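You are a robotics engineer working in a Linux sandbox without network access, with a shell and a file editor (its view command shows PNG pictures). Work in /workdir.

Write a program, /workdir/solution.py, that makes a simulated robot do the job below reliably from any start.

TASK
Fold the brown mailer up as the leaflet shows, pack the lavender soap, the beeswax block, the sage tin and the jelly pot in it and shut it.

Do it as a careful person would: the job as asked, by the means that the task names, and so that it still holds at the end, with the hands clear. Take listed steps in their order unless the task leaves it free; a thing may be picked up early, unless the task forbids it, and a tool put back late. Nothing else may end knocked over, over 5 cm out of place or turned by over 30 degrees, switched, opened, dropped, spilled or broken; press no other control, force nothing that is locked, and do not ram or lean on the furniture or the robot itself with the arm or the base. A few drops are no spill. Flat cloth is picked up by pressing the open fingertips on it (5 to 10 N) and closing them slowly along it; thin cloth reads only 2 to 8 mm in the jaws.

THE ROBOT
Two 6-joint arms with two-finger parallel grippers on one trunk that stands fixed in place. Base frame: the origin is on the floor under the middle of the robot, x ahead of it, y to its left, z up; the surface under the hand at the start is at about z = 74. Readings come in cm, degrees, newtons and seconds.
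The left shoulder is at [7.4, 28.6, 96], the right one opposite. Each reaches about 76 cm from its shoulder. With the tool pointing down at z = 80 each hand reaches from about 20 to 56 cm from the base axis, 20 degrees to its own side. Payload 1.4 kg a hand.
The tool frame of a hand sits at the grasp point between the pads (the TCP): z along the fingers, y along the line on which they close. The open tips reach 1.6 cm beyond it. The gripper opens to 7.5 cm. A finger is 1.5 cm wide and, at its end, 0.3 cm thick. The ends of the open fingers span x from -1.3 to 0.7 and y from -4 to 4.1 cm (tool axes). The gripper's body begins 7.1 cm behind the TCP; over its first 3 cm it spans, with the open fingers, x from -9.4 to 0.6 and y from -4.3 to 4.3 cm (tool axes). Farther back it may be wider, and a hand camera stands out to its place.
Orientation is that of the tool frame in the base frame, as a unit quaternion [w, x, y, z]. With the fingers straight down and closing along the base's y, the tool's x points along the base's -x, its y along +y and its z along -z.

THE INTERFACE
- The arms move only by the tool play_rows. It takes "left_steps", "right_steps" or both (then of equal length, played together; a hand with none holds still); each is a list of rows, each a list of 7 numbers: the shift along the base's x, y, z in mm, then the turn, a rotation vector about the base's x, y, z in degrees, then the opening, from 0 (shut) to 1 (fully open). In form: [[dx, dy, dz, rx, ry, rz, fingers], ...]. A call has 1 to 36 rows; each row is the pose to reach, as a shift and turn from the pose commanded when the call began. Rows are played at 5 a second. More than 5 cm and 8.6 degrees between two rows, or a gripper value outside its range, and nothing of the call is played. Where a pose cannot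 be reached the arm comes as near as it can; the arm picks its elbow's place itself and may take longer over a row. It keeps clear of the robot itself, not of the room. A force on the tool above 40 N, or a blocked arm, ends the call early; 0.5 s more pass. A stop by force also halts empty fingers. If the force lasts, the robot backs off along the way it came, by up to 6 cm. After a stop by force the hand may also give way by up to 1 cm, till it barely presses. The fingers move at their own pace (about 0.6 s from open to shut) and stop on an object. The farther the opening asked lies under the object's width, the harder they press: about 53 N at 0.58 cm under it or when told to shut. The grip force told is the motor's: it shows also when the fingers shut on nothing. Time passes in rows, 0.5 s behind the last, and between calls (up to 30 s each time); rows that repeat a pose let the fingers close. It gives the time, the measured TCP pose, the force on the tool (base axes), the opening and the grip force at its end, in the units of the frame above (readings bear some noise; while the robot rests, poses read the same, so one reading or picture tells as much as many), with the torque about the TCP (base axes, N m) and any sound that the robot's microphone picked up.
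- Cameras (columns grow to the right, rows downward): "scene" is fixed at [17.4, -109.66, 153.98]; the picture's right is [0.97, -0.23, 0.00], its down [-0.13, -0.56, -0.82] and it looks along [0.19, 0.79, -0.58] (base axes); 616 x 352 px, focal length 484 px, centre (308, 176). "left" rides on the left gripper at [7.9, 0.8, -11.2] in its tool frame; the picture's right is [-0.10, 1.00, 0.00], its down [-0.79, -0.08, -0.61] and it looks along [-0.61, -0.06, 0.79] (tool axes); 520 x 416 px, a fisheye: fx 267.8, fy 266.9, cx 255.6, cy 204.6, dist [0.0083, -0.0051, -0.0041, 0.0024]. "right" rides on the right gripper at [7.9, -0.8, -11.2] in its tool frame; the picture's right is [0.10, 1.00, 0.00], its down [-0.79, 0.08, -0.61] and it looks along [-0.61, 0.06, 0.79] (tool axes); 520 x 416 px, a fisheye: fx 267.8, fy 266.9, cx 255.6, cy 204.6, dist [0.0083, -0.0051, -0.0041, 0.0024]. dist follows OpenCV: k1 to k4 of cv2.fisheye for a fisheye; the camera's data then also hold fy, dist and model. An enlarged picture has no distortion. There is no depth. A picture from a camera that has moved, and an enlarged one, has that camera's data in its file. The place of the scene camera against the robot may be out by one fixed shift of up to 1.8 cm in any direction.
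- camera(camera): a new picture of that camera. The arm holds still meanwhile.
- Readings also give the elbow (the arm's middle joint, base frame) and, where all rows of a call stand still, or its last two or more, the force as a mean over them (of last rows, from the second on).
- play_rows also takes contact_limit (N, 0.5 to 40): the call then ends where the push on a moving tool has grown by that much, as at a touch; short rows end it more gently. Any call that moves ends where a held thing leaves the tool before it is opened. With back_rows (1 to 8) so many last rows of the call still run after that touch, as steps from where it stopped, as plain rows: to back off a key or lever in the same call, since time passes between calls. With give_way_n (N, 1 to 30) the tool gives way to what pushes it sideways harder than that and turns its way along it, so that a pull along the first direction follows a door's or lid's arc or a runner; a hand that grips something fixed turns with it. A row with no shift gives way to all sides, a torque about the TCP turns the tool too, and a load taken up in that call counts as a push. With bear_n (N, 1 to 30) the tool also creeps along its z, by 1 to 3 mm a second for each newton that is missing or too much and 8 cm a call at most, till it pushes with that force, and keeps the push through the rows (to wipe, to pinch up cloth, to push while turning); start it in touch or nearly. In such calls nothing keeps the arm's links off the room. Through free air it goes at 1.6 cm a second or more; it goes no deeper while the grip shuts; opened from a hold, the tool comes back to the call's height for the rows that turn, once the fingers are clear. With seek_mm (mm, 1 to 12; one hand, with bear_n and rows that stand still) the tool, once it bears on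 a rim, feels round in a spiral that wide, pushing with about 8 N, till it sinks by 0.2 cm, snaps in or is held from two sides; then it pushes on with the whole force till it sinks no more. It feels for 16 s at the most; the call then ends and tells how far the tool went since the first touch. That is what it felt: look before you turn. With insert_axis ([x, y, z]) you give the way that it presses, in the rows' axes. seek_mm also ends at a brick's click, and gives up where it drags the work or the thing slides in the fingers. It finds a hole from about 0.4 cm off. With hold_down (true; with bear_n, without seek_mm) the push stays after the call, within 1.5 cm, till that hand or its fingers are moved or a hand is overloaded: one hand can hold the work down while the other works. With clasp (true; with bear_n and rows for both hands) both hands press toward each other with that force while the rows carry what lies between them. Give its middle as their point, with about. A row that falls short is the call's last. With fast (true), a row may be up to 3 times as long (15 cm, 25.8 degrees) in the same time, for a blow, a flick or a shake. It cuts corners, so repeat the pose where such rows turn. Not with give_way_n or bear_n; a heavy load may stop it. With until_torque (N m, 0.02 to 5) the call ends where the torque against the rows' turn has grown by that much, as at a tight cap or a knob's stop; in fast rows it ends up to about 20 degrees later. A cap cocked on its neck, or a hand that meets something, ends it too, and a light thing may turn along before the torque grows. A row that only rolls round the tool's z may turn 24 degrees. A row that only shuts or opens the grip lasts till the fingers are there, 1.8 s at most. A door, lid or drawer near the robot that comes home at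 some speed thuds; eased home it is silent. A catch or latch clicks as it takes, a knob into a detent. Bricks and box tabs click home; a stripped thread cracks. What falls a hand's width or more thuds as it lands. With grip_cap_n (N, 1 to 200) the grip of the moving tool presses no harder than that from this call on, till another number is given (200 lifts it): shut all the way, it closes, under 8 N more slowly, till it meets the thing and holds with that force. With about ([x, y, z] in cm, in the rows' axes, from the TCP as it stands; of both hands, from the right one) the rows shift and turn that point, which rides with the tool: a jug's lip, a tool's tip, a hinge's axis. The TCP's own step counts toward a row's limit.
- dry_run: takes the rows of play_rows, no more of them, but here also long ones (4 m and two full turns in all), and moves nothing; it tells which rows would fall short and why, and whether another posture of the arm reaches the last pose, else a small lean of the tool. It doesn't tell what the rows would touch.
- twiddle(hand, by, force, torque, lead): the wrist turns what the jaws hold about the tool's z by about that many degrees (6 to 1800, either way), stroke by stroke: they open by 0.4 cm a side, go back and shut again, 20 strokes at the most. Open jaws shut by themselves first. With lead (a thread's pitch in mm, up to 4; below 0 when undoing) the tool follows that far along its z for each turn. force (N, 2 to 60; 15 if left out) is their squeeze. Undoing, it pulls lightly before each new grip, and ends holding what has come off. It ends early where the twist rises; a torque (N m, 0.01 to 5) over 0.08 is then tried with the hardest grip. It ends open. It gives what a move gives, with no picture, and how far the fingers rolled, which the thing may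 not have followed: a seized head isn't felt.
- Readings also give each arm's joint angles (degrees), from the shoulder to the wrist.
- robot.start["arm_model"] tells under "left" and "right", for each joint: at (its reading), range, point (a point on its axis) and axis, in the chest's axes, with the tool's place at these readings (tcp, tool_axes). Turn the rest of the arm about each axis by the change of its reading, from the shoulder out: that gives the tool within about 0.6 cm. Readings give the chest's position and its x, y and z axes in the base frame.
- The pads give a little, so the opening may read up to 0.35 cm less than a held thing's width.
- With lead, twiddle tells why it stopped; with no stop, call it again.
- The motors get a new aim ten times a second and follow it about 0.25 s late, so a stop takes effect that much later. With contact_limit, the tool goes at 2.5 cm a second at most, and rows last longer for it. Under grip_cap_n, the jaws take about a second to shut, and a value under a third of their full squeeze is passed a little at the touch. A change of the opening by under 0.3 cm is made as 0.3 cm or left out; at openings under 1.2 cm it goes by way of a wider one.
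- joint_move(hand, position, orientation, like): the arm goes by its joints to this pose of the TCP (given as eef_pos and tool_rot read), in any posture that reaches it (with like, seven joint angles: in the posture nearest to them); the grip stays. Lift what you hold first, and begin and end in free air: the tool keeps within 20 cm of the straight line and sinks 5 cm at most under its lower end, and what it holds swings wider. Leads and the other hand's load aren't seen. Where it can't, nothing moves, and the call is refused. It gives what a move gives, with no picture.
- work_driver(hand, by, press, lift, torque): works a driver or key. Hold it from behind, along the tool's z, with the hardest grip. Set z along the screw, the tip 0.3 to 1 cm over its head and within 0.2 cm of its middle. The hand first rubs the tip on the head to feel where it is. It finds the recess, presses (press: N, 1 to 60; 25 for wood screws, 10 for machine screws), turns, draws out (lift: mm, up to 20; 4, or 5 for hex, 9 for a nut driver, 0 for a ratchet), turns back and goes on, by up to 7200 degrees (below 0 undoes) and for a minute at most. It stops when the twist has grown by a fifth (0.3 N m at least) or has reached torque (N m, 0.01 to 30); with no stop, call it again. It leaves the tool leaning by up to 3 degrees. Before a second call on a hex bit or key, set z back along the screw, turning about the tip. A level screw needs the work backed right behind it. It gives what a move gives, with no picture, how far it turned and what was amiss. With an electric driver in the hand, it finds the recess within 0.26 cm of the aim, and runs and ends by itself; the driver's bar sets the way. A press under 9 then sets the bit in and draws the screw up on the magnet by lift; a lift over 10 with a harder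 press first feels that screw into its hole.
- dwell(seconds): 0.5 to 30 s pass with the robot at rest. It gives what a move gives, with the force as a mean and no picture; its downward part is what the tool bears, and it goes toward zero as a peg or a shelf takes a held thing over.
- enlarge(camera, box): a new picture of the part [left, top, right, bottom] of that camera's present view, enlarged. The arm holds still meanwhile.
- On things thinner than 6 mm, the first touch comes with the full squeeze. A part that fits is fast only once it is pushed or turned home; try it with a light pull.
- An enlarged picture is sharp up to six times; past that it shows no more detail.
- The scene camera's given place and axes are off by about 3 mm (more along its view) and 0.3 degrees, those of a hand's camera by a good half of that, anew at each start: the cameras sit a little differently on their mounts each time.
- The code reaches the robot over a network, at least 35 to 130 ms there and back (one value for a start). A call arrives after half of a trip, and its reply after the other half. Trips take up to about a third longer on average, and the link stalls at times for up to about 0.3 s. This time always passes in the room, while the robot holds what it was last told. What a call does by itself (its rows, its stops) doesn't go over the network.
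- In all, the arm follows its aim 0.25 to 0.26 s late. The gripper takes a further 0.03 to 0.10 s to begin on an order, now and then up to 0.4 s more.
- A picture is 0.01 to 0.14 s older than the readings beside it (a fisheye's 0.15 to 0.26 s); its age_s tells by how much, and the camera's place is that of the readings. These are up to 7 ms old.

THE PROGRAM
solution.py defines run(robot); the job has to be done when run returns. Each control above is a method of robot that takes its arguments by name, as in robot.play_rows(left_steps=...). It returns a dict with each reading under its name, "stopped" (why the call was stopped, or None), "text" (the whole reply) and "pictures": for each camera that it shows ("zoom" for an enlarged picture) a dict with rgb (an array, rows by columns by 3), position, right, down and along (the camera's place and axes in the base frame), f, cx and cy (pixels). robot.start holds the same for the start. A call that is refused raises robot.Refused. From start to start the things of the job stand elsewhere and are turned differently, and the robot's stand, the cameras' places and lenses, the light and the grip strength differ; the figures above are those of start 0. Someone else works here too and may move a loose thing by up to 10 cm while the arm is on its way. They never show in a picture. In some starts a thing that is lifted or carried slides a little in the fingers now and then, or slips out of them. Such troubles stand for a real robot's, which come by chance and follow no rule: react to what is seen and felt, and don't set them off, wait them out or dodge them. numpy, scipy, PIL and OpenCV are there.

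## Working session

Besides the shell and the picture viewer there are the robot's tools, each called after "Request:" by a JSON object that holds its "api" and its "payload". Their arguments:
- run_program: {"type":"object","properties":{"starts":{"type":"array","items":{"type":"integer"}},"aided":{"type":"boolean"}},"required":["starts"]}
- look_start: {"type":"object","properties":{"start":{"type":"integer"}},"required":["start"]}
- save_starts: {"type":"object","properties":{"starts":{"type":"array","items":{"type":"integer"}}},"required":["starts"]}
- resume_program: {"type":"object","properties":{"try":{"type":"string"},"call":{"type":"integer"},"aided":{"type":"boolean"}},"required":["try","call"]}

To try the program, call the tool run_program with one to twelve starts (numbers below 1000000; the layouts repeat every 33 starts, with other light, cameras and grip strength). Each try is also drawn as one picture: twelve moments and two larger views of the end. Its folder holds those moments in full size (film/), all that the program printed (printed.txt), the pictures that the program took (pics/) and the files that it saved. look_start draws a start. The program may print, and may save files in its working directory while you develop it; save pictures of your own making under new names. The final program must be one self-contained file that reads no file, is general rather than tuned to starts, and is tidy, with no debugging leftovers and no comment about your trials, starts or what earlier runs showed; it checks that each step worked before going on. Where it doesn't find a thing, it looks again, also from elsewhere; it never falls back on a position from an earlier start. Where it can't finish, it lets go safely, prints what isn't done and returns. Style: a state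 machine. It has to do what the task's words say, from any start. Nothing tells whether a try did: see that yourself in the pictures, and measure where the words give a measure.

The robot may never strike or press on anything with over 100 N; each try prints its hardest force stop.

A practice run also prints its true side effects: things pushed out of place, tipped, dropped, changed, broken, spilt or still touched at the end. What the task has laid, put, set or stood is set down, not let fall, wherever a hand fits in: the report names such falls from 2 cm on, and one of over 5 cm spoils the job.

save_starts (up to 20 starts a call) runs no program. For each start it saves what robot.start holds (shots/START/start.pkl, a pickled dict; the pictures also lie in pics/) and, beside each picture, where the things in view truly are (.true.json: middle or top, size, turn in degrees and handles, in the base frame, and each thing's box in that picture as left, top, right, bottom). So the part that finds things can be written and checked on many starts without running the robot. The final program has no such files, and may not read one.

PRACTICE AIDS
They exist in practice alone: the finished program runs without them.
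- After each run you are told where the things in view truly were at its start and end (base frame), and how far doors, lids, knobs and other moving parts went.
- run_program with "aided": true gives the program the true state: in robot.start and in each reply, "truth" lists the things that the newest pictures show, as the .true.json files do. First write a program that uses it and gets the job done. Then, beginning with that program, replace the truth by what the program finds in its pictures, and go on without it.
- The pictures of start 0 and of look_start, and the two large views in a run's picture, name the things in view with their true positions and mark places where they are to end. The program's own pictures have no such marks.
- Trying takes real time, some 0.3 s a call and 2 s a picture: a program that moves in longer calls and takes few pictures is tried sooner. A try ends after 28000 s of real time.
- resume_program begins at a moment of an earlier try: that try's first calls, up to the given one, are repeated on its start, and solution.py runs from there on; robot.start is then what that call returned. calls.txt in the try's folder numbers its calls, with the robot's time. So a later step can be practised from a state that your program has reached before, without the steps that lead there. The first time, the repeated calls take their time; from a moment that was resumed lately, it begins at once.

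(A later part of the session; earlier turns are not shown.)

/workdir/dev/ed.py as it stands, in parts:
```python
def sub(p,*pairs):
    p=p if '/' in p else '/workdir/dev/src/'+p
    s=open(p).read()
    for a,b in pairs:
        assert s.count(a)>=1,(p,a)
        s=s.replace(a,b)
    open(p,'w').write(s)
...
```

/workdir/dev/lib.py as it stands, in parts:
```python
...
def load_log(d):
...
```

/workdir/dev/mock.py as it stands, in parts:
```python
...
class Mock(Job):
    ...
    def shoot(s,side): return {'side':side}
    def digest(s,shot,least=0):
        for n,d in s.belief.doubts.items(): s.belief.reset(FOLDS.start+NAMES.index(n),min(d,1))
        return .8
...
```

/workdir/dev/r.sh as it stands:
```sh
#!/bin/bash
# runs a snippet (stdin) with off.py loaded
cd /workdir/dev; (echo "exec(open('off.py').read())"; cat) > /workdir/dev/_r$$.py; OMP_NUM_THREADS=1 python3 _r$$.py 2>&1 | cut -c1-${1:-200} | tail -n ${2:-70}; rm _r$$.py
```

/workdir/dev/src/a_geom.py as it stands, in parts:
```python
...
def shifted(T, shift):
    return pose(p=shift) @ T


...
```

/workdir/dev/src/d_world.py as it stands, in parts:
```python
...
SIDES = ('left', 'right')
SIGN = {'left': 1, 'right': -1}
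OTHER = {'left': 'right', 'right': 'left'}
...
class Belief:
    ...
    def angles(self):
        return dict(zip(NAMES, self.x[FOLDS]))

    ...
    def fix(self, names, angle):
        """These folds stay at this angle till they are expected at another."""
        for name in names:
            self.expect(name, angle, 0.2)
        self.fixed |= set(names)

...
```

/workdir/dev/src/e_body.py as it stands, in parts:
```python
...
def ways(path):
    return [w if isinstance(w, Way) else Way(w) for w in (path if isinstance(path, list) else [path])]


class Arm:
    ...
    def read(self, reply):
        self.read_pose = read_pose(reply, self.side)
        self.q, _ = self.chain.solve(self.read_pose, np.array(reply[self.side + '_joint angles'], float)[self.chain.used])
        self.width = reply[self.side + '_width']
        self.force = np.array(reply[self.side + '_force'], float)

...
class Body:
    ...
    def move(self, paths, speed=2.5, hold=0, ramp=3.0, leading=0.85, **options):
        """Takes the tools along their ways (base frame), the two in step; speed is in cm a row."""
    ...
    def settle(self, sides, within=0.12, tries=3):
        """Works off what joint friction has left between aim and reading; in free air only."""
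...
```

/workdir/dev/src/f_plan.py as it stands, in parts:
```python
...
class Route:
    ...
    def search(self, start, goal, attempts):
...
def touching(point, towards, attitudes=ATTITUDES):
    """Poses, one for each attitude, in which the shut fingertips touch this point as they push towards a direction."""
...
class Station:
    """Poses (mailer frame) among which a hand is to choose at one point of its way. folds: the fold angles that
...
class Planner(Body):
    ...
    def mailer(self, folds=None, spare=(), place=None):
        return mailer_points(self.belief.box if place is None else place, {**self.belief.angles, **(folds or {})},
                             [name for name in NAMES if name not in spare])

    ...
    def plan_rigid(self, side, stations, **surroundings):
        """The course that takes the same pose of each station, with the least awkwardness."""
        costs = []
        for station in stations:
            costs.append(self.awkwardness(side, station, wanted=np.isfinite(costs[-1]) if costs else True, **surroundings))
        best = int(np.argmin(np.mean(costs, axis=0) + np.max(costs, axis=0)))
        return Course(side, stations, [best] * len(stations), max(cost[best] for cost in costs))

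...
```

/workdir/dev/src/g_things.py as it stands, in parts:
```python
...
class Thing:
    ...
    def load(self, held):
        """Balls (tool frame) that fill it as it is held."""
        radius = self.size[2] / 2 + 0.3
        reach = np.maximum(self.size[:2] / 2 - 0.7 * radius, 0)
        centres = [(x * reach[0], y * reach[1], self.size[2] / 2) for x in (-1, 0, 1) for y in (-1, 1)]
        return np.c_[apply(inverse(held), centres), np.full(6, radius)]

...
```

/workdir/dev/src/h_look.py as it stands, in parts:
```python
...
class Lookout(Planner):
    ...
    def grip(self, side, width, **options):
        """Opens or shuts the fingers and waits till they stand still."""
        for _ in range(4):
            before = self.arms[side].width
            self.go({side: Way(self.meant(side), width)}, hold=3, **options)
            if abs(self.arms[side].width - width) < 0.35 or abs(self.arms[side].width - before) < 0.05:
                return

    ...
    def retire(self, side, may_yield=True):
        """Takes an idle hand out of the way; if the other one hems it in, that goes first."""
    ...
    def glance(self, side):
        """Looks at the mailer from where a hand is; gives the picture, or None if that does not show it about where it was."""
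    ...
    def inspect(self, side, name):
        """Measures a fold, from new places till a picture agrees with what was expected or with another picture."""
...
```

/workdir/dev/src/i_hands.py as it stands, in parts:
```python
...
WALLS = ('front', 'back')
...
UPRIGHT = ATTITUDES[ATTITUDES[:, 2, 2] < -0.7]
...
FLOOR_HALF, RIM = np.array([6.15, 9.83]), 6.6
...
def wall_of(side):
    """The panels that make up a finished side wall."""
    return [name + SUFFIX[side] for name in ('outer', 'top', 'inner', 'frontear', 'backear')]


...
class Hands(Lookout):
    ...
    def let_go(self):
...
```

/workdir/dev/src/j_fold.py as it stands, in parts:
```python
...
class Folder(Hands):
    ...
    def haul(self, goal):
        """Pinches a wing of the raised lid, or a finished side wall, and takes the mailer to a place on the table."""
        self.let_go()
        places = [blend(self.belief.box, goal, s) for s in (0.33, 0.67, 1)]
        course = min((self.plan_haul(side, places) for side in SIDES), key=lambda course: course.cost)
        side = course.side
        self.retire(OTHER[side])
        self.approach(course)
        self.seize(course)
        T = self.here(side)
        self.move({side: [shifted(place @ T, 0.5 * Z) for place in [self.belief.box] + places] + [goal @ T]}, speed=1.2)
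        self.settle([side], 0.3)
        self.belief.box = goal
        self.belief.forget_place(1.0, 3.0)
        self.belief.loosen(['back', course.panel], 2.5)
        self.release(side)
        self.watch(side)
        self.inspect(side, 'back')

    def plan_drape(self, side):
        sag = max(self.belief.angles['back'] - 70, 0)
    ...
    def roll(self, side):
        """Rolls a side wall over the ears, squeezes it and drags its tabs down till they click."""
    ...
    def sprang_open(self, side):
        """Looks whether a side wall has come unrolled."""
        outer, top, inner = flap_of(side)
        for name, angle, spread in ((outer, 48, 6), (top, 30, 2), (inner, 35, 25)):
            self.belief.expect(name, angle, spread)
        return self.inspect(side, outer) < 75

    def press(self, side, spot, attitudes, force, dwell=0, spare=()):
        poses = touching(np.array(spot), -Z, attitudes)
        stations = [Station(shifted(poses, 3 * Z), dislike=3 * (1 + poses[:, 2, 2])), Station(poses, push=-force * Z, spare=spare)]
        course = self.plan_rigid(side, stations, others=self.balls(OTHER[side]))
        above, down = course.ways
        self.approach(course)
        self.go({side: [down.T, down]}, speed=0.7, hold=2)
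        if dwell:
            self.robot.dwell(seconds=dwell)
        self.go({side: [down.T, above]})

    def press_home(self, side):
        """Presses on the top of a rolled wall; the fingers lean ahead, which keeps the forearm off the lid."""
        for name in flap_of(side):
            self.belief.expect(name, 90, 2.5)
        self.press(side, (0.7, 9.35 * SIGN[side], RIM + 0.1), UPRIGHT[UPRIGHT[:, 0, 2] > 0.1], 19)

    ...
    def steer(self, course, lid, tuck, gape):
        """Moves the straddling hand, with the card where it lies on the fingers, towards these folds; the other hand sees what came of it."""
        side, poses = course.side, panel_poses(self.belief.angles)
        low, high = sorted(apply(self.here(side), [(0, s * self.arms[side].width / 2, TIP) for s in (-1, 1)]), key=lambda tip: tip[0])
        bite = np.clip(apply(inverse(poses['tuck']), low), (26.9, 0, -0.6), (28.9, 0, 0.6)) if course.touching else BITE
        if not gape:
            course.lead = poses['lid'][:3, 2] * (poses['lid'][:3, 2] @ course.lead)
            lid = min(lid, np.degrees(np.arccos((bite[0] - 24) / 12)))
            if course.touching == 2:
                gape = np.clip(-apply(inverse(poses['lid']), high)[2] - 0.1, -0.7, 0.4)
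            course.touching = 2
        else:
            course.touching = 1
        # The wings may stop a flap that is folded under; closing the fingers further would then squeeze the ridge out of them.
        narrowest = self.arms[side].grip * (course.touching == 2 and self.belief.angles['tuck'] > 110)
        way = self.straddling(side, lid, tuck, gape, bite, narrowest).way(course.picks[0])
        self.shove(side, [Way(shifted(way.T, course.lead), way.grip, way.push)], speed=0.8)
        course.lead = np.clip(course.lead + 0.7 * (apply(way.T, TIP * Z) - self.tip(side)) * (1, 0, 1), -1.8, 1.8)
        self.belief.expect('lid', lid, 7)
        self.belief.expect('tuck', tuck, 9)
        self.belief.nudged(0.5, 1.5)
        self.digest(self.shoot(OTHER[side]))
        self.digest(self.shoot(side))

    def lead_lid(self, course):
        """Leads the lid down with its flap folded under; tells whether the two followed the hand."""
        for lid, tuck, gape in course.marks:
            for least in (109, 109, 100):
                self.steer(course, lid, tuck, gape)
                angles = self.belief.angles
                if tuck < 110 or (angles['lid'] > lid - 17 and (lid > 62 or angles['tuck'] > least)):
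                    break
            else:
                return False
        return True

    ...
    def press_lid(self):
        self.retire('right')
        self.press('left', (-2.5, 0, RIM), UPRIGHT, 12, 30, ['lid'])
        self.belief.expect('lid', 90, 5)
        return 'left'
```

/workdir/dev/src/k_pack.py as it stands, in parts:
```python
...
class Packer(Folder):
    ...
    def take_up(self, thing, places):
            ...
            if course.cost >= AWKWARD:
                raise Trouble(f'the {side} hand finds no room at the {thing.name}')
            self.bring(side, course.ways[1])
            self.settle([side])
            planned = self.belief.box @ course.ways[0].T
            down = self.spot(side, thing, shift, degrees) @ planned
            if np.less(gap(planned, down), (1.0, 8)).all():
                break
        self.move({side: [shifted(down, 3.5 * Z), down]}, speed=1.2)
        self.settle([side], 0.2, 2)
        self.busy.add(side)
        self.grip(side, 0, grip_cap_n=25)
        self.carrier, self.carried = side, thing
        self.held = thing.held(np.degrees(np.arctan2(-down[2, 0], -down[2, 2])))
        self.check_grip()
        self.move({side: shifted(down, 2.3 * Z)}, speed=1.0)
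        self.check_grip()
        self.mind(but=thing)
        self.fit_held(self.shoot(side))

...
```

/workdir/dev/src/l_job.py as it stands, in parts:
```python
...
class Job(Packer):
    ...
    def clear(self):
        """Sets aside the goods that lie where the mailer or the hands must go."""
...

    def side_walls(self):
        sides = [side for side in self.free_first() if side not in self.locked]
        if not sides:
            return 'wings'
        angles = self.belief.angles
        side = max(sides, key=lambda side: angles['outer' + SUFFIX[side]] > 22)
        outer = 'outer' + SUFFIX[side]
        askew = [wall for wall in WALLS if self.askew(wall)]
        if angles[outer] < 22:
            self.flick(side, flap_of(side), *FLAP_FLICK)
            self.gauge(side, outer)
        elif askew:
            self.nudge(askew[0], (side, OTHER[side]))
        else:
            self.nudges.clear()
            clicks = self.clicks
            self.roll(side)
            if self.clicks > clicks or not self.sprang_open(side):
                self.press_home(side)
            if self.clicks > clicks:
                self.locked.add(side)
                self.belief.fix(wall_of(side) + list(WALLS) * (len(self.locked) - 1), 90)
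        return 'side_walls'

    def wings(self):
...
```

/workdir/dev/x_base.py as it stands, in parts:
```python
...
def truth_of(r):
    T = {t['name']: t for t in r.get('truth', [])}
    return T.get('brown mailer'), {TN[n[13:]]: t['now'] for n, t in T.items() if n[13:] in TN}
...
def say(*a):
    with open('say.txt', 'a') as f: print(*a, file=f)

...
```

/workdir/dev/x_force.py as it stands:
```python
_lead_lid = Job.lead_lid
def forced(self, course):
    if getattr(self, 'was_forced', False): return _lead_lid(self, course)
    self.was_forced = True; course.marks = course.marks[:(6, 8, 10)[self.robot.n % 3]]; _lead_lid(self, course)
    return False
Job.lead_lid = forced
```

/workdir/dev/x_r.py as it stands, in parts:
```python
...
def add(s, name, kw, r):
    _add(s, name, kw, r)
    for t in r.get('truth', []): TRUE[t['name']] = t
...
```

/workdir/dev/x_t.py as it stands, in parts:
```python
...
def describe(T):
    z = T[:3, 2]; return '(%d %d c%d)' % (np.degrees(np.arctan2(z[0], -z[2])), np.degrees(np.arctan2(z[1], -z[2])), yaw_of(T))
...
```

```bash
cd /workdir/dev && grep -n "def held" -A10 src/g_things.py | cut -d- -f2- | cut -c1-190; grep -n "def plan_take" -A12 src/k_pack.py | cut -d- -f2- | cut -c1-190;  for f in ../runs/10[25]_*/say.txt; do grep "^#[0-9]* take_up" $f | awk 'NR%2==1'; done | sed -E 's/.*\[[-0-9. ]* ([-0-9.]+)\] lag\[[-0-9. ]* ([-0-9.]+)\] F\[[-0-9. ]* ([-0-9]+)\].*/\1 \2 \3/' | sort -n | awk '{print $1}' | uniq -c | tr '\n' ';'; grep -n "def play" -A48 src/e_body.py | cut -d- -f2- | cut -c1-190
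```

```text
108:    def held(self, lean):
        """The tool's pose (own frame) as it holds the thing by its sides, the fingers leaning like this."""
        along = leaning(0, lean)
        tip = self.size[2] / 2 * Z + 0.7 * along
        tip[2] = max(tip[2], 0.5 + 0.6 * abs(along[0]))
        return hand(tip, along, -X)

    def load(self, held):
        """Balls (tool frame) that fill it as it is held."""
        radius = self.size[2] / 2 + 0.3
        reach = np.maximum(self.size[:2] / 2 - 0.7 * radius, 0)
39:    def plan_take(self, side, thing, lean):
        return self.plan_setting(side, thing, thing.held(lean), [inverse(self.belief.box) @ thing.pose], min(thing.size[1] + 2.6, OPEN), (4,), 12)

    def plan_put(self, side, thing, held, places):
        return self.plan_setting(side, thing, held, places, thing.size[1] + 0.7, (3.5, 7.2) if in_tray(places) else (2.3,), 30)

    def plan_carry(self, thing, places):
        """The hand and the lean of its fingers with which a thing gets to one of these places best."""
        best, weight = (AWKWARD, None, None), 1.7 if in_tray(places) else 1.0
        for side in sorted(SIDES, key=lambda side: -SIGN[side] * thing.pose[1, 3]):
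            for lean in (35, 25, 40, 30, 45, 15, 0) if in_tray(places) else (25, 35, 15, 45, 0, -12, -24):
                take = self.plan_take(side, thing, lean).cost * weight if best[0] > 0.7 else AWKWARD
                if take < best[0]:
      4 0.;      4 0.1;      9 0.2;     13 0.3;     22 0.4;     13 0.5;     19 0.6;      8 0.7;      9 0.8;      8 0.9;      7 1.;      2 1.1;      4 1.2;      2 1.3;      3 1.4;      1 1.5;      1 1.7;      1 1.8;      1 2.2;114:    def play(self, plans, **options):
        """Plays rows of (joint aim, lead against friction, push, opening) for one or both arms; tells whether all were played."""
        while all(plans.values()):
            steps, asked = {}, {}
            for side, plan in plans.items():
                arm = self.arms[side]
                asked[side] = [(T, *row) for T, row in zip(arm.commands(plan[:36]), plan)]
                steps[side + '_steps'] = [[*(10 * (T[:3, 3] - arm.command[:3, 3])).tolist(),
                                           *np.degrees(rotvec(T[:3, :3] @ arm.command[:3, :3].T)).tolist(),
                                           float(np.clip(grip / OPEN, 0, 1))] for T, _, _, _, grip in asked[side]]
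            reply = self.robot.play_rows(**steps, **options)
            self.take(reply)
            short = dict(re.findall(r'(left|right) hand out of reach.*?row (\d+)', reply['text']))
            last = min(map(int, short.values()), default=0) - 1
            for side in plans:
                arm = self.arms[side]
                arm.command, arm.aim, arm.lead, arm.push, arm.grip = asked[side][last]
            for side, arm in self.arms.items():
                if reply['stopped'] or side in short:
                    before = arm.aim, arm.lead, arm.push, arm.grip
                    arm.rest()
                    if side not in plans and before[2].any():
                        self.anchor(side)
                        self.play({side: arm.leading_to(before)})
            for side, arm in self.arms.items():
                if not arm.push.any() and (arm.adrift or gap(arm.read_pose, arm.command)[0] > 4):
                    self.anchor(side)
            card_left = None if self.carrier else re.search(r'row (\d+).*left the tool', reply['stopped'] or '')
            if card_left:
                row = min(int(card_left[1]), len(plan) - 1)
                plans = {side: self.arms[side].leading_to(plan[row]) + plan[row + 1:] for side, plan in plans.items()}
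            elif reply['stopped'] or short:
                return False
            else:
                plans = {side: plan[36:] for side, plan in plans.items()}
        return True

    def move(self, paths, speed=2.5, hold=0, ramp=3.0, leading=0.85, **options):
        """Takes the tools along their ways (base frame), the two in step; speed is in cm a row."""
        paths = {side: [Way(self.aimed(side), self.arms[side].grip, self.arms[side].push)] + ways(path) for side, path in paths.items()}
        legs = max(len(path) for path in paths.values()) - 1
        counts = np.ones(legs, int)
        for path in paths.values():
            path += [path[-1]] * (legs + 1 - len(path))
            for i, (a, b) in enumerate(zip(path, path[1:])):
                distance, angle = gap(a.T, b.T)
                strain = np.linalg.norm(b.push - a.push)
                counts[i] = max(counts[i], 1 + int(max(distance / speed, angle / min(6.0, 4 * speed)) + strain / ramp))
        plans = {side: [] for side in paths}
```

```bash
cd /workdir/dev && python3 - <<'E'
import re,glob
for d in sorted(glob.glob('/workdir/runs/09[2-9]_*')+glob.glob('/workdir/runs/10[0-5]_*')):
    try: L=open(d+'/say.txt').read().split('\n')
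    except: continue
    s=[]
    for i,l in enumerate(L):
        if re.match(r'#\d+ steer',l):
            m=re.search(r'look \w (\S+)',L[i+1])
            if m: s.append(float(m.group(1)) if m.group(1)!='None' else -1)
    if s: print(d[-12:].split('/')[-1],'%.2f/%.2f'%(min(s),sum(s)/len(s)),end='; ')
E
```

```text
092_start51 0.65/0.70; 092_start55 0.66/0.72; 092_start57 0.68/0.73; 092_start60 0.63/0.70; 092_start62 0.69/0.74; 092_start63 0.67/0.71; 092_start64 0.68/0.71; 092_start65 0.62/0.67; 098_start46 0.68/0.72; 098_start66 0.62/0.71; 098_start67 0.66/0.69; 098_start73 0.63/0.67; 098_start75 0.69/0.71; 098_start82 0.61/0.66; 098_start86 0.68/0.72; 098_start92 0.68/0.72; 098_start94 0.70/0.73; 102_start101 0.63/0.69; 102_start104 0.59/0.66; 102_start105 0.65/0.69; 102_start109 0.66/0.70; 102_start111 0.66/0.70; 102_start113 0.66/0.73; 102_start118 0.63/0.70; 102_start121 0.68/0.72; 102_start122 0.67/0.71; 102_start124 0.70/0.74; 102_start128 0.61/0.67; 102_start129 0.67/0.73; 105_start135 0.61/0.67; 105_start136 0.60/0.66; 105_start14 0.66/0.72; 105_start147 0.57/0.68; 105_start153 0.61/0.67; 105_start156 0.66/0.72; 105_start16 0.60/0.68; 105_start163 0.54/0.65; 105_start4 0.68/0.73; 105_start8 0.18/0.59; 
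```

```bash
cd /workdir/dev && cat > ph.py <<'E'
exec(open('off.py').read())
def go(d):
    L=open(d+'/say.txt').read().split('\n')
    P=[(int(m.group(1)),m.group(2),m.group(3)) for l in L for m in [re.match(r'#(\d+) press<press_home\S* (\w)(\[.*?F\[.*?\])',l)] if m][::2]
    plans=[re.search(r'\(.*?\)',l).group(0) for l in L if 'plan press<press_home' in l]
    A={}; H={}
    for e in load_log(d):
        m,a=truth_of(e['r']); A.update(a); H[e['n']]=dict(A)
    for (n,s,t),p in zip(P,plans):
        S=s.upper(); print(d[-12:].split('/')[-1],n,S,t,p,'top',*['%.0f'%H[k].get('top'+S,0) for k in (n-1,n,n+1,max(H))],'outer %.1f'%H[n]['outer'+S],'walls %.0f %.0f'%(H[n]['front'],H[n]['back']))
for a in sys.argv[1:]:
    for d in sorted(glob.glob('/workdir/runs/%s_*'%a)): go(d)
E
OMP_NUM_THREADS=1 python3 ph.py 105 2>&1 | cut -c1-200 | tail -24; sed -n 236,279p src/j_fold.py | cut -c1-190; grep -n "^UPRIGHT\|^ATTITUDES\|^RIM" -A1 src/*.py | cut -c1-220; grep -n "def touching" -A8 src/*.py | cut -d- -f3- | cut -c1-190
```

```text
105_start135 466 R [0.7 -9.3 6.3] lag[0.4 -0.1 0.5] F[-1 1 20] (10 0 c-80) top 79 91 91 90 outer 89.5 walls 89 84
105_start135 515 L [0.2 9.4 6.1] lag[0.7 -0.2 0.7] F[-1 1 21] (17 -10 c-120) top 80 87 86 86 outer 90.4 walls 88 88
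105_start136 420 R [0.9 -9.4 6.2] lag[0.3 0.1 0.4] F[1 0 20] (10 0 c-80) top 80 89 88 87 outer 89.6 walls 89 84
105_start136 474 L [0.3 9.4 6.1] lag[0.7 -0.3 0.7] F[0 0 20] (17 -10 c-120) top 79 87 87 86 outer 90.4 walls 89 88
105_start14 494 R [0.4 -9.4 6.1] lag[0.6 -0. 0.7] F[0 1 20] (10 0 c-80) top 80 92 92 93 outer 89.6 walls 89 83
105_start14 551 L [-0.1 9.7 5.7] lag[1.1 -0.5 1.2] F[2 0 17] (17 -10 c-120) top 80 86 86 86 outer 89.9 walls 89 88
105_start147 405 R [0.5 -9.7 6.1] lag[0.7 0.1 0.7] F[-1 1 20] (10 0 c-60) top 80 91 90 89 outer 89.6 walls 88 88
105_start147 464 L [-0.6 9. 5.8] lag[1.4 -0.4 1.2] F[1 -2 16] (10 -17 c58) top 80 80 80 80 outer 89.6 walls 89 88
105_start153 505 R [0.6 -9.2 6.3] lag[0.6 -0.1 0.5] F[-1 -1 20] (10 0 c-80) top 80 89 89 90 outer 89.6 walls 89 86
105_start153 567 L [0.5 9.7 6.1] lag[0.5 -0.5 0.8] F[-2 0 21] (17 -10 c-120) top 80 90 89 94 outer 90.1 walls 88 88
105_start156 538 R [1. -9.6 6.6] lag[0.3 0.1 0.2] F[-3 -2 23] (10 0 c-60) top 80 94 93 92 outer 90.4 walls 89 87
105_start156 591 L [0.2 9.2 6.1] lag[0.9 -0. 0.8] F[0 0 20] (17 -10 c-120) top 80 89 89 89 outer 89.6 walls 90 88
105_start16 408 R [0.6 -9.4 6.2] lag[0.5 0. 0.6] F[0 1 21] (10 0 c-80) top 80 92 92 92 outer 89.5 walls 85 87
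105_start16 472 L [-0.1 8.9 6.] lag[0.8 -0.2 0.8] F[0 -1 20] (10 -17 c58) top 80 95 95 94 outer 89.6 walls 88 88
105_start163 405 R [0.7 -9.7 6.2] lag[0.5 0.2 0.6] F[-2 0 20] (10 0 c-60) top 79 90 89 87 outer 90.4 walls 89 87
105_start163 462 L [0.3 8.8 6.4] lag[0.6 -0. 0.4] F[-1 -1 22] (10 -17 c-101) top 80 80 80 80 outer 90.3 walls 89 88
105_start4 451 R [0.9 -9.2 6.3] lag[0.2 0. 0.4] F[-1 1 22] (10 0 c-80) top 80 92 91 90 outer 89.6 walls 88 85
105_start4 507 L [0.2 9.5 5.9] lag[0.8 -0.3 1.] F[-1 0 20] (17 -10 c-120) top 80 88 87 93 outer 90.4 walls 88 88
105_start8 475 R [0.8 -9.5 6.2] lag[0.4 -0. 0.6] F[-2 1 20] (10 0 c-60) top 79 92 92 93 outer 89.6 walls 92 88
105_start8 528 L [0.5 8.8 6.8] lag[0.3 -0. -0.] F[-3 3 24] (10 -17 c-101) top 79 79 79 91 outer 90.4 walls 91 88
            poses, push = drawn_back(poses, np.interp(raised, (70, 90), (1.6, 0.4))), force * panel_poses(folds)[outer][:3, 2]
        return Station(poses, min(width, OPEN), push, folds, wall_of(side))

    def plan_roll(self, side):
        """The inner finger leads the flap over the ears; the outer one then comes down outside, and the two squeeze."""
        raised, top, inner = (self.belief.angles[name] for name in flap_of(side))
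        rolled = np.clip(top + inner, 4, 165)
        if rolled < 85:
            stations = [self.rolling(side, raised - 14, rolled, 0, reach=8), self.rolling(side, raised - 8, rolled, 0)]
        else:
            stations = [self.rolling(side, raised, rolled, 0, slack=1.5) for _ in range(2)]
            stations[0].poses = drawn_back(stations[0].poses, 7.0)
        stations += [self.rolling(side, (raised + 85) / 2, rolled + 4, 1.5), self.rolling(side, 88, rolled + 14, 3)]
        stations += [self.rolling(side, 90, a, np.interp(a, (35, 80, 105, 150, 180), (4, 5, 4, 4, 0)))
                     for a in (35, 55, 72, 88, 105, 120, 135, 150, 165, 180) if a > rolled + 14]
        return self.plan_rigid(side, stations)

    def squeeze(self, side, T):
        """Closes a rolled wall; if its tabs stick on the floor, the fingers take hold anew, lower down, and lift as they close."""
        self.grip(side, 0)
        for lift in (4, 8, 12, 16):
            if self.arms[side].width > 1.2:
                self.go({side: Way(shifted(T, -0.7 * Z), 2.8)}, speed=0.8, hold=3)
                self.go({side: Way(shifted(T, -0.7 * Z), 1.5, lift * Z)}, speed=0.8)
                self.go({side: Way(shifted(T, -0.7 * Z), 0, lift * Z)}, hold=6)

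    def roll(self, side):
        """Rolls a side wall over the ears, squeezes it and drags its tabs down till they click."""
        course = self.prepare([(partial(self.plan_roll, side), spots) for spots in (self.side_spots(OTHER[side], 4.7), FLOOR_SPOTS)], 22)
        clicks = self.clicks
        self.shove(side, course.ways[1:], speed=0.8)
        self.busy.add(side)
        for _ in range(3):
            self.squeeze(side, course.ways[-1].T)
            for push in (0, 12, 18, 24, 29):
                if self.clicks == clicks and (not push or self.reply[side + '_grip_force'] < 20):
                    self.go({side: Way(self.meant(side), 0, -push * Z)}, speed=0.8, hold=5, grip_cap_n=9)
            self.go({side: self.meant(side)})
            if self.clicks > clicks:
                break
            self.go({side: [Way(self.meant(side), 2.0), course.ways[-1].T]}, speed=0.8, hold=4, grip_cap_n=200)
        self.grip(side, 3.0)
        self.go({side: shifted(self.meant(side), 7.5 * Z)}, speed=1.5, grip_cap_n=200)
        self.busy.discard(side)
src/c_fit.py:197:RIMS = make_rims()
src/c_fit.py:198:RIM_ENDS = np.cumsum([len(RIMS[name]) for name in NAMES])[:-1]
src/c_fit.py-199-
--
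src/f_plan.py:209:ATTITUDES = make_attitudes()
src/f_plan.py-210-
--
src/i_hands.py:9:UPRIGHT = ATTITUDES[ATTITUDES[:, 2, 2] < -0.7]
src/i_hands.py-10-SIDELONG = {side: np.array([hand(0 * Z, slanting(ahead, -lean * SIGN[side]), heading(back))[:3, :3]
src/f_plan.py:212:def touching(point, towards, attitudes=ATTITUDES):
    """Poses, one for each attitude, in which the shut fingertips touch this point as they push towards a direction."""
    poses = np.tile(np.eye(4), (len(attitudes), 1, 1))
    slopes = towards @ attitudes[:, :, :2]
    corner = np.einsum('nij,nj->ni', attitudes[:, :, :2], np.clip(8 * slopes, -1, 1) * (0.6, 0.3))
    poses[:, :3, :3] = attitudes
    poses[:, :3, 3] = point - corner - TIP * attitudes[:, :, 2]
    return poses
```

```bash
cd /workdir/dev && grep -n "def let_go" -A14 src/i_hands.py | cut -d- -f2- | cut -c1-190; grep -n "def approach" -A12 src/*.py | cut -d- -f3- | cut -c1-190; ./r.sh <<'E'
for d in sorted(glob.glob('/workdir/runs/105_*')):
    run=d.split('/')[-1]
    for tag in sorted(int(re.findall(r'state_(\d+)',f)[0]) for f in glob.glob(d+'/state_*.pkl')):
        if tag<380: continue
        b=load(run,tag)
        if b.state=='wings':
            out=[]
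            for side in SIDES:
                att=UPRIGHT[UPRIGHT[:,0,2]>0.1]
                for att in (att,att[att[:,1,2]*SIGN[side]>-0.1]):
                    poses=touching(np.array((0.7,9.35*SIGN[side],RIM+0.1)),-Z,att)
                    st=[Station(shifted(poses,3*Z),dislike=3*(1+poses[:,2,2])),Station(poses,push=-19*Z,spare=())]
                    c=b.plan_rigid(side,st); out.append('%.1f %s'%(c.cost,describe(c.ways[0].T)))
            print(run,b.belief.box[:2,3],*out); break
E
```

```text
164:    def let_go(self):
        if self.holder:
            side, self.holder = self.holder, None
            self.busy.discard(side)
            T = self.here(side)
            if self.pinches:
                self.go({side: T})
                self.grip(side, 3.0)
            self.go({side: [T, shifted(T, (3 + 2 * self.pinches) * Z)]}, speed=1.2)
            self.belief.loosen([wall for wall in WALLS if self.belief.angles[wall] > 50], 2.5)

    def choose(self, options, force):
        """Of several (planner of a course, spots to hold), the course and the hold that both hands can do best."""
        plans = []
        for planner, spots in options:
src/i_hands.py:87:    def approach(self, course):
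        if course.cost >= AWKWARD:
            raise NoRoom(f'the {course.side} hand finds no room')
        self.belief.nudged(0.15, 0.5)
        self.arrive(course.side, course.ways[0])
        self.working = [name for name, angle in self.belief.angles.items()
                        if any(abs(station.folds.get(name, angle) - angle) > 12 for station in course.stations)]

    def free_first(self):
        return sorted(SIDES, key=lambda side: side == self.holder)

    def side_spots(self, side, height=RIM):
        """Where the mailer can be held at one side: at this height of the finished wall, or on its flap while that lies flat."""
105_start135 [41.5  0.6] 0.2 (20 0 c61) 0.2 (20 0 c61) 0.1 (10 0 c-60) 0.1 (10 0 c-60)
105_start136 [40.6 -0. ] 0.2 (20 0 c61) 0.2 (20 0 c61) 0.1 (10 0 c-60) 0.1 (10 0 c-60)
105_start14 [40.5 -0.3] 0.2 (20 0 c61) 0.2 (20 0 c61) 0.1 (10 0 c-60) 0.1 (10 0 c-60)
105_start147 [40.1  0. ] 0.2 (20 0 c61) 0.2 (20 0 c61) 0.1 (10 0 c-60) 0.1 (10 0 c-60)
105_start153 [40.9  0.2] 0.2 (20 0 c61) 0.2 (20 0 c61) 0.1 (10 0 c-60) 0.1 (10 0 c-60)
105_start156 [40.9  0.5] 0.2 (20 0 c61) 0.2 (20 0 c61) 0.1 (10 0 c-60) 0.1 (10 0 c-60)
105_start16 [41.7 -0.4] 0.2 (20 0 c61) 0.2 (20 0 c61) 0.1 (10 0 c-60) 0.1 (10 0 c-60)
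105_start163 [41.1  0.1] 0.2 (20 0 c61) 0.2 (20 0 c61) 0.1 (10 0 c-60) 0.1 (10 0 c-60)
105_start4 [40.4  0.2] 0.2 (20 0 c80) 0.2 (20 0 c80) 0.1 (10 0 c-60) 0.1 (10 0 c-60)
105_start8 [41.6  0.2] 0.2 (20 0 c61) 0.2 (20 0 c61) 0.1 (10 0 c-60) 0.1 (10 0 c-60)
```

```bash
cd /workdir/dev && cp -r src old/src_105 && python3 - <<'E'
from ed import sub
sub('j_fold.py',
("""        self.inspect(side, 'back')

    def plan_drape""","""        self.inspect(side, 'lid' if 'back' in self.belief.fixed else 'back')

    def plan_drape"""),
("""    def press(self, side, spot, attitudes, force, dwell=0, spare=()):
        poses =""","""    def press(self, side, spot, attitudes, force, dwell=0, spare=()):
        if self.locked:
            # A hand that holds the finished wall opposite would make this one lean sideways.
            self.let_go()
            self.retire(OTHER[side])
        poses ="""),
("""        self.retire('right')
        self.press('left',""","""        self.press('left',"""),
("""towards these folds; the other hand sees what came of it.\"\"\"""","""towards these folds; tells whether the other hand sees the mailer.\"\"\""""),
("(26.9, 0, -0.6), (28.9, 0, 0.6)) if course.touching","(26.9, 0, -0.6), (28.1 if gape else 28.9, 0, 0.6)) if course.touching"),
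("""        else:
            course.touching = 1
""","""        else:
            course.touching, tuck = 1, max(tuck, min(self.belief.angles['tuck'], 102))
"""),
("""        self.digest(self.shoot(OTHER[side]))
        self.digest(self.shoot(side))
""","""        seen = self.glance(OTHER[side])
        self.digest(self.shoot(side))
        return bool(seen)
"""),
("""                self.steer(course, lid, tuck, gape)
                angles""","""                if not self.steer(course, lid, tuck, gape):
                    return False
                angles"""))
sub('k_pack.py',
("""        self.move({side: [shifted(down, 3.5 * Z), down]}, speed=1.2)
        self.settle([side], 0.2, 2)
        self.busy.add(side)
        self.grip(side, 0, grip_cap_n=25)
        self.carrier""","""        self.move({side: [shifted(down, 3.5 * Z), shifted(down, Z)]}, speed=1.2)
        self.move({side: down}, speed=0.35)
        self.settle([side], 0.2, 2)
        self.busy.add(side)
        self.grip(side, 0, grip_cap_n=25)
        self.carrier"""))
sub('l_job.py',
("""            self.nudges.clear()
            clicks = self.clicks
            self.roll(side)
            if self.clicks > clicks or not self.sprang_open(side):
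                self.press_home(side)
            if self.clicks > clicks:
                self.locked.add(side)
                self.belief.fix(wall_of(side) + list(WALLS) * (len(self.locked) - 1), 90)
        return 'side_walls'
""","""            self.nudges.clear()
            self.lock_wall(side)
        return 'side_walls'
"""),
("""    def side_walls(self):
""","""    def lock_wall(self, side):
        \"\"\"A side wall is done once its tabs have clicked, whatever happens after that.\"\"\"
        clicks = self.clicks
        try:
            self.roll(side)
            if self.clicks > clicks or not self.sprang_open(side):
                self.press_home(side)
        finally:
            if self.clicks > clicks:
                self.locked.add(side)
                self.belief.fix(wall_of(side) + list(WALLS) * (len(self.locked) - 1), 90)

    def side_walls(self):
"""))
E
diff -r old/src_105 src | grep -c '^[<>]'; awk 'length>160' src/*.py | wc -l; awk '{ if (length>m) m=length } END {print m}' old/src_105/*.py; awk 'length>150' src/j_fold.py | cut -c1-60
python3 build.py x_t.py x_r.py x_force.py; time python3 mock.py 092_start52:61 2>&1 | tail -25 | cut -c1-200
```

```text
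42
0
159
        """One hand on the lid and one on the floor turn the
        """Moves the straddling hand, with the card where it
NO ATTRIBUTE flare
NO ATTRIBUTE scene
NO ATTRIBUTE berth
092_start52:61 back_ h0.2 r0.2 (2s) | back_ h0.1 r0.2 h0.3 (2s) | back_ h0.2 l0.9 (2s) | back_ h0.6 l0.4 (3s) | back_ h0.6 l0.3 (2s) | front l0.0 r0.3 (3s) | front r0.2 h0.3 l1.2 (4s) | ears h0.3 l0.4
real	1m9.438s
user	1m10.924s
sys	0m0.243s
```

```bash
cd /workdir/dev && python3 mock.py 092_start52:61 2>&1 | tail -c 500; sed -i 's/(6, 8, 10)\[self.robot.n % 3\]/(5, 6, 7, 9)[self.robot.n % 4]/' x_force.py; python3 build.py x_t.py x_r.py x_force.py
```

```text
ack_ h0.2 l0.9 (2s) | back_ h0.6 l0.4 (3s) | back_ h0.6 l0.3 (2s) | front l0.0 r0.3 (4s) | front r0.2 h0.3 l1.2 (4s) | ears h0.3 l0.4 (2s) | ears h0.3 l0.8 (1s) | ears h0.4 r0.3 (3s) | ears h0.4 r0.8 (1s) | side_ h0.4 r0.0 (1s) | side_ h0.2 r0.3 (2s) | side_ h0.2 r0.0 r0.1 (1s) | side_ h0.3 l0.4 (2s) | side_ h0.9 l0.0 l0.2 (1s) | wings h0.6 l0.1 (1s) | wings h0.6 l0.2 (3s) | wings h0.5 r0.1 (3s) | wings h1.4 r0.2 (5s) | pack DRAW (0s) | tuck h0.5 l0.3 (1s) | shut l0.0 r0.2 (1s) | shut l0.0 (0s)
NO ATTRIBUTE scene
NO ATTRIBUTE berth
NO ATTRIBUTE flare
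```

Request:
{"api": "run_program", "payload": {"starts": [4,8,18,20,22,24,26,27,28,30,43,44], "aided": true}}

```text
start 4: the program ran to its end; ended at 1872 s after 842 calls; force stops 0; side effects: none; picture: runs/106_start4/film.png
truly, at the start (base frame, cm): brown mailer middle [36.3, 2.7, 74.1], turned -119.0 degrees; lavender soap middle [51.8, -26.1, 75.2], turned -149.0 degrees; brown mailer inside top [36.6, 2.5, 74.3], turned -119.0 degrees; beeswax block middle [57.2, 25.9, 75.0], turned 178.0 degrees; sage tin middle [36.0, 27.5, 75.2], turned 27.0 degrees; jelly pot middle [40.6, -36.4, 75.9], turned 4.0 degrees; brown mailer right back ear middle [38.4, -12.4, 74.1], turned to 0.0 degrees (shut 90.0, open 0.0); brown mailer right wall top middle [28.3, -11.7, 74.1], turned to 0.0 degrees (shut 90.0, open 0.0); brown mailer right inner wall middle [26.7, -14.7, 74.1], turned to 0.0 degrees (shut 90.0, open 0.0); brown mailer right outer wall middle [30.0, -8.7, 74.1], turned to 0.0 degrees (shut 90.0, open 0.0); brown mailer right lid wing middle [47.2, -15.9, 74.1], turned to 0.0 degrees (shut 90.0, open 0.0); brown mailer back wall middle [44.5, -1.8, 74.1], turned to -0.0 degrees (shut 90.0, open 0.0); brown mailer right front ear middle [22.4, -3.6, 74.1], turned to -0.0 degrees (shut 90.0, open 0.0); brown mailer lid middle [52.5, -6.2, 74.1], turned to -0.0 degrees (shut 90.0, open 0.0); brown mailer front wall middle [28.2, 7.2, 74.1], turned to 0.0 degrees (shut 90.0, open 0.0); brown mailer tuck flap middle [60.1, -10.4, 74.1], turned to -0.0 degrees (shut 90.0, open 0.0)
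truly, at the end (base frame, cm): brown mailer middle [39.6, -0.7, 74.1], turned -93.0 degrees; brown mailer right wall top middle [39.1, -10.2, 80.5], turned to 90.4 degrees (shut 90.0, open 0.0); brown mailer left wall top middle [40.0, 8.8, 80.4], turned to 92.9 degrees (shut 90.0, open 0.0); brown mailer right outer wall middle [39.1, -10.6, 77.3], turned to 89.6 degrees (shut 90.0, open 0.0); brown mailer right inner wall middle [39.1, -9.9, 77.3], turned to 88.9 degrees (shut 90.0, open 0.0); brown mailer left outer wall middle [40.0, 9.1, 77.3], turned to 89.6 degrees (shut 90.0, open 0.0); brown mailer left lid wing middle [40.0, 8.0, 77.9], turned to 89.0 degrees (shut 90.0, open 0.0); brown mailer left inner wall middle [40.0, 8.4, 77.3], turned to 86.4 degrees (shut 90.0, open 0.0); brown mailer lid middle [39.6, -0.7, 80.2], turned to 91.0 degrees (shut 90.0, open 0.0); brown mailer front wall middle [33.4, -0.4, 77.3], turned to 89.2 degrees (shut 90.0, open 0.0); brown mailer back wall middle [45.6, -1.0, 77.3], turned to 91.2 degrees (shut 90.0, open 0.0)
truly, parts that move: brown mailer right back ear turns from 90 (shut) to 0 (open) degrees: 0 at the start, -19.1 to 154 on the way, 89.5 at the end; brown mailer right wall top turns from 90 (shut) to 0 (open) degrees: 0 at the start, 0 to 92.1 on the way, 90.4 at the end; brown mailer right inner wall turns from 90 (shut) to 0 (open) degrees: 0 at the start, 0 to 109.4 on the way, 88.9 at the end; brown mailer right outer wall turns from 90 (shut) to 0 (open) degrees: 0 at the start, -0.5 to 90.6 on the way, 89.6 at the end; brown mailer right lid wing turns from 90 (shut) to 0 (open) degrees: 0 at the start, -2.9 to 151.2 on the way, 89.1 at the end; brown mailer back wall turns from 90 (shut) to 0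 (open) degrees: -0 at the start, -0 to 91.2 on the way, 91.2 at the end; brown mailer right front ear turns from 90 (shut) to 0 (open) degrees: -0 at the start, -21 to 163.6 on the way, 89.6 at the end; brown mailer lid turns from 90 (shut) to 0 (open) degrees: -0 at the start, -6.7 to 91.1 on the way, 91 at the end
shut: the lid does not come down with its flap folded under

start 8: the program ran to its end; ended at 1933 s after 905 calls; force stops 0; side effects: none; picture: runs/106_start8/film.png
truly, at the start (base frame, cm): brown mailer middle [45.0, -6.0, 74.1], turned -112.0 degrees; lavender soap middle [54.3, -35.5, 75.2], turned 117.0 degrees; brown mailer inside top [45.3, -6.1, 74.3], turned -112.0 degrees; beeswax block middle [58.6, 21.2, 75.0], turned -122.0 degrees; sage tin middle [35.3, 26.9, 75.2], turned 102.0 degrees; jelly pot middle [36.0, -31.7, 75.9], turned 92.0 degrees; brown mailer right front ear middle [31.9, -14.0, 74.1], turned to -0.0 degrees (shut 90.0, open 0.0); brown mailer left front ear middle [41.0, 8.8, 74.1], turned to -0.0 degrees (shut 90.0, open 0.0); brown mailer right outer wall middle [40.2, -18.0, 74.1], turned to 0.0 degrees (shut 90.0, open 0.0); brown mailer right wall top middle [38.9, -21.3, 74.1], turned to 0.0 degrees (shut 90.0, open 0.0); brown mailer right inner wall middle [37.6, -24.5, 74.1], turned to 0.0 degrees (shut 90.0, open 0.0); brown mailer front wall middle [36.3, -2.5, 74.1], turned to 0.0 degrees (shut 90.0, open 0.0); brown mailer left outer wall middle [49.8, 6.1, 74.1], turned to 0.0 degrees (shut 90.0, open 0.0); brown mailer right back ear middle [49.0, -20.7, 74.1], turned to 0.0 degrees (shut 90.0, open 0.0); brown mailer left wall top middle [51.0, 9.4, 74.1], turned to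 0.0 degrees (shut 90.0, open 0.0); brown mailer left inner wall middle [52.3, 12.5, 74.1], turned to 0.0 degrees (shut 90.0, open 0.0)
truly, at the end (base frame, cm): brown mailer middle [38.4, -1.4, 74.1], turned -94.0 degrees; brown mailer right wall top middle [37.8, -10.9, 80.4], turned to 92.9 degrees (shut 90.0, open 0.0); brown mailer left wall top middle [39.1, 8.1, 80.4], turned to 92.9 degrees (shut 90.0, open 0.0); brown mailer right outer wall middle [37.8, -11.3, 77.3], turned to 89.6 degrees (shut 90.0, open 0.0); brown mailer right inner wall middle [37.8, -10.6, 77.3], turned to 86.4 degrees (shut 90.0, open 0.0); brown mailer left outer wall middle [39.1, 8.4, 77.3], turned to 89.6 degrees (shut 90.0, open 0.0); brown mailer left inner wall middle [39.1, 7.7, 77.3], turned to 86.4 degrees (shut 90.0, open 0.0); brown mailer left lid wing middle [39.1, 7.1, 77.9], turned to 93.1 degrees (shut 90.0, open 0.0); brown mailer lid middle [38.5, -1.4, 80.2], turned to 91.0 degrees (shut 90.0, open 0.0); brown mailer front wall middle [32.3, -1.0, 77.3], turned to 89.2 degrees (shut 90.0, open 0.0); brown mailer back wall middle [44.5, -1.9, 77.3], turned to 91.2 degrees (shut 90.0, open 0.0)
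truly, parts that move: brown mailer right front ear turns from 90 (shut) to 0 (open) degrees: -0 at the start, -27.8 to 164.9 on the way, 89.6 at the end; brown mailer left front ear turns from 90 (shut) to 0 (open) degrees: -0 at the start, -27.8 to 152.4 on the way, 89.5 at the end; brown mailer right outer wall turns from 90 (shut) to 0 (open) degrees: 0 at the start, -3 to 90.4 on the way, 89.6 at the end; brown mailer right wall top turns from 90 (shut) to 0 (open) degrees: 0 at the start, 0 to 94.1 on the way, 92.9 at the end; brown mailer right inner wall turns from 90 (shut) to 0 (open) degrees: 0 at the start, 0 to 105.4 on the way, 86.4 at the end; brown mailer front wall turns from 90 (shut) to 0 (open) degrees: 0 at the start, 0 to 148.1 on the way, 89.2 at the end; brown mailer left outer wall turns from 90 (shut) to 0 (open) degrees: 0 at the start, 0 to 90.4 on the way, 89.6 at the end; brown mailer right back ear turns from 90 (shut) to 0 (open) degrees: 0 at the start, -18.5 to 150.4 on the way, 89.6 at the end
shut: the lid does not come down with its flap folded under

start 18: the program ran to its end; ended at 1899 s after 896 calls; force stops 0; side effects: none; picture: runs/106_start18/film.png
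truly, at the start (base frame, cm): brown mailer middle [37.8, -1.9, 74.1], turned -125.0 degrees; lavender soap middle [34.5, -32.6, 75.2], turned 110.0 degrees; brown mailer inside top [38.1, -2.1, 74.3], turned -125.0 degrees; beeswax block middle [43.1, 35.4, 75.0], turned -176.0 degrees; sage tin middle [30.9, 23.4, 75.2], turned 98.0 degrees; jelly pot middle [24.4, -24.9, 75.9], turned -116.0 degrees; brown mailer right back ear middle [38.2, -17.2, 74.1], turned to 0.0 degrees (shut 90.0, open 0.0); brown mailer left front ear middle [37.3, 13.4, 74.1], turned to -0.0 degrees (shut 90.0, open 0.0); brown mailer right wall top middle [28.2, -15.4, 74.1], turned to 0.0 degrees (shut 90.0, open 0.0); brown mailer right outer wall middle [30.3, -12.5, 74.1], turned to 0.0 degrees (shut 90.0, open 0.0); brown mailer right inner wall middle [26.3, -18.2, 74.1], turned to 0.0 degrees (shut 90.0, open 0.0); brown mailer right lid wing middle [46.5, -21.6, 74.1], turned to 0.0 degrees (shut 90.0, open 0.0); brown mailer left wall top middle [47.3, 11.6, 74.1], turned to 0.0 degrees (shut 90.0, open 0.0); brown mailer left outer wall middle [45.3, 8.7, 74.1], turned to 0.0 degrees (shut 90.0, open 0.0); brown mailer left inner wall middle [49.3, 14.4, 74.1], turned to 0.0 degrees (shut 90.0, open 0.0); brown mailer back wall middle [45.4, -7.3, 74.1], turned to -0.0 degrees (shut 90.0, open 0.0)
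truly, at the end (base frame, cm): brown mailer middle [38.8, 0.7, 74.1], turned -85.0 degrees; brown mailer left wall top middle [38.0, 10.2, 80.5], turned to 87.5 degrees (shut 90.0, open 0.0); brown mailer right wall top middle [39.6, -8.8, 80.5], turned to 90.0 degrees (shut 90.0, open 0.0); brown mailer left outer wall middle [37.9, 10.5, 77.3], turned to 89.6 degrees (shut 90.0, open 0.0); brown mailer left lid wing middle [38.1, 9.4, 77.9], turned to 89.1 degrees (shut 90.0, open 0.0); brown mailer left inner wall middle [38.0, 9.8, 77.4], turned to 91.9 degrees (shut 90.0, open 0.0); brown mailer right outer wall middle [39.7, -9.1, 77.3], turned to 89.6 degrees (shut 90.0, open 0.0); brown mailer right inner wall middle [39.6, -8.4, 77.3], turned to 89.3 degrees (shut 90.0, open 0.0); brown mailer lid middle [38.8, 0.7, 80.2], turned to 91.1 degrees (shut 90.0, open 0.0); brown mailer front wall middle [32.6, 0.1, 77.3], turned to 89.2 degrees (shut 90.0, open 0.0); brown mailer back wall middle [44.9, 1.2, 77.3], turned to 91.1 degrees (shut 90.0, open 0.0)
truly, parts that move: brown mailer right back ear turns from 90 (shut) to 0 (open) degrees: 0 at the start, -18.8 to 146.3 on the way, 89.6 at the end; brown mailer left front ear turns from 90 (shut) to 0 (open) degrees: -0 at the start, -9.5 to 161.2 on the way, 89.5 at the end; brown mailer right wall top turns from 90 (shut) to 0 (open) degrees: 0 at the start, 0 to 92.3 on the way, 90 at the end; brown mailer right outer wall turns from 90 (shut) to 0 (open) degrees: 0 at the start, -0.2 to 90.4 on the way, 89.6 at the end; brown mailer right inner wall turns from 90 (shut) to 0 (open) degrees: 0 at the start, 0 to 111.1 on the way, 89.3 at the end; brown mailer right lid wing turns from 90 (shut) to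 0 (open) degrees: 0 at the start, -4.2 to 152 on the way, 90.8 at the end; brown mailer left wall top turns from 90 (shut) to 0 (open) degrees: 0 at the start, 0 to 89 on the way, 87.5 at the end; brown mailer left outer wall turns from 90 (shut) to 0 (open) degrees: 0 at the start, 0 to 90.4 on the way, 89.6 at the end
shut: the lid does not come down with its flap folded under

start 20: the program ran to its end; ended at 2119 s after 952 calls; force stops 0; side effects: none; picture: runs/106_start20/film.png
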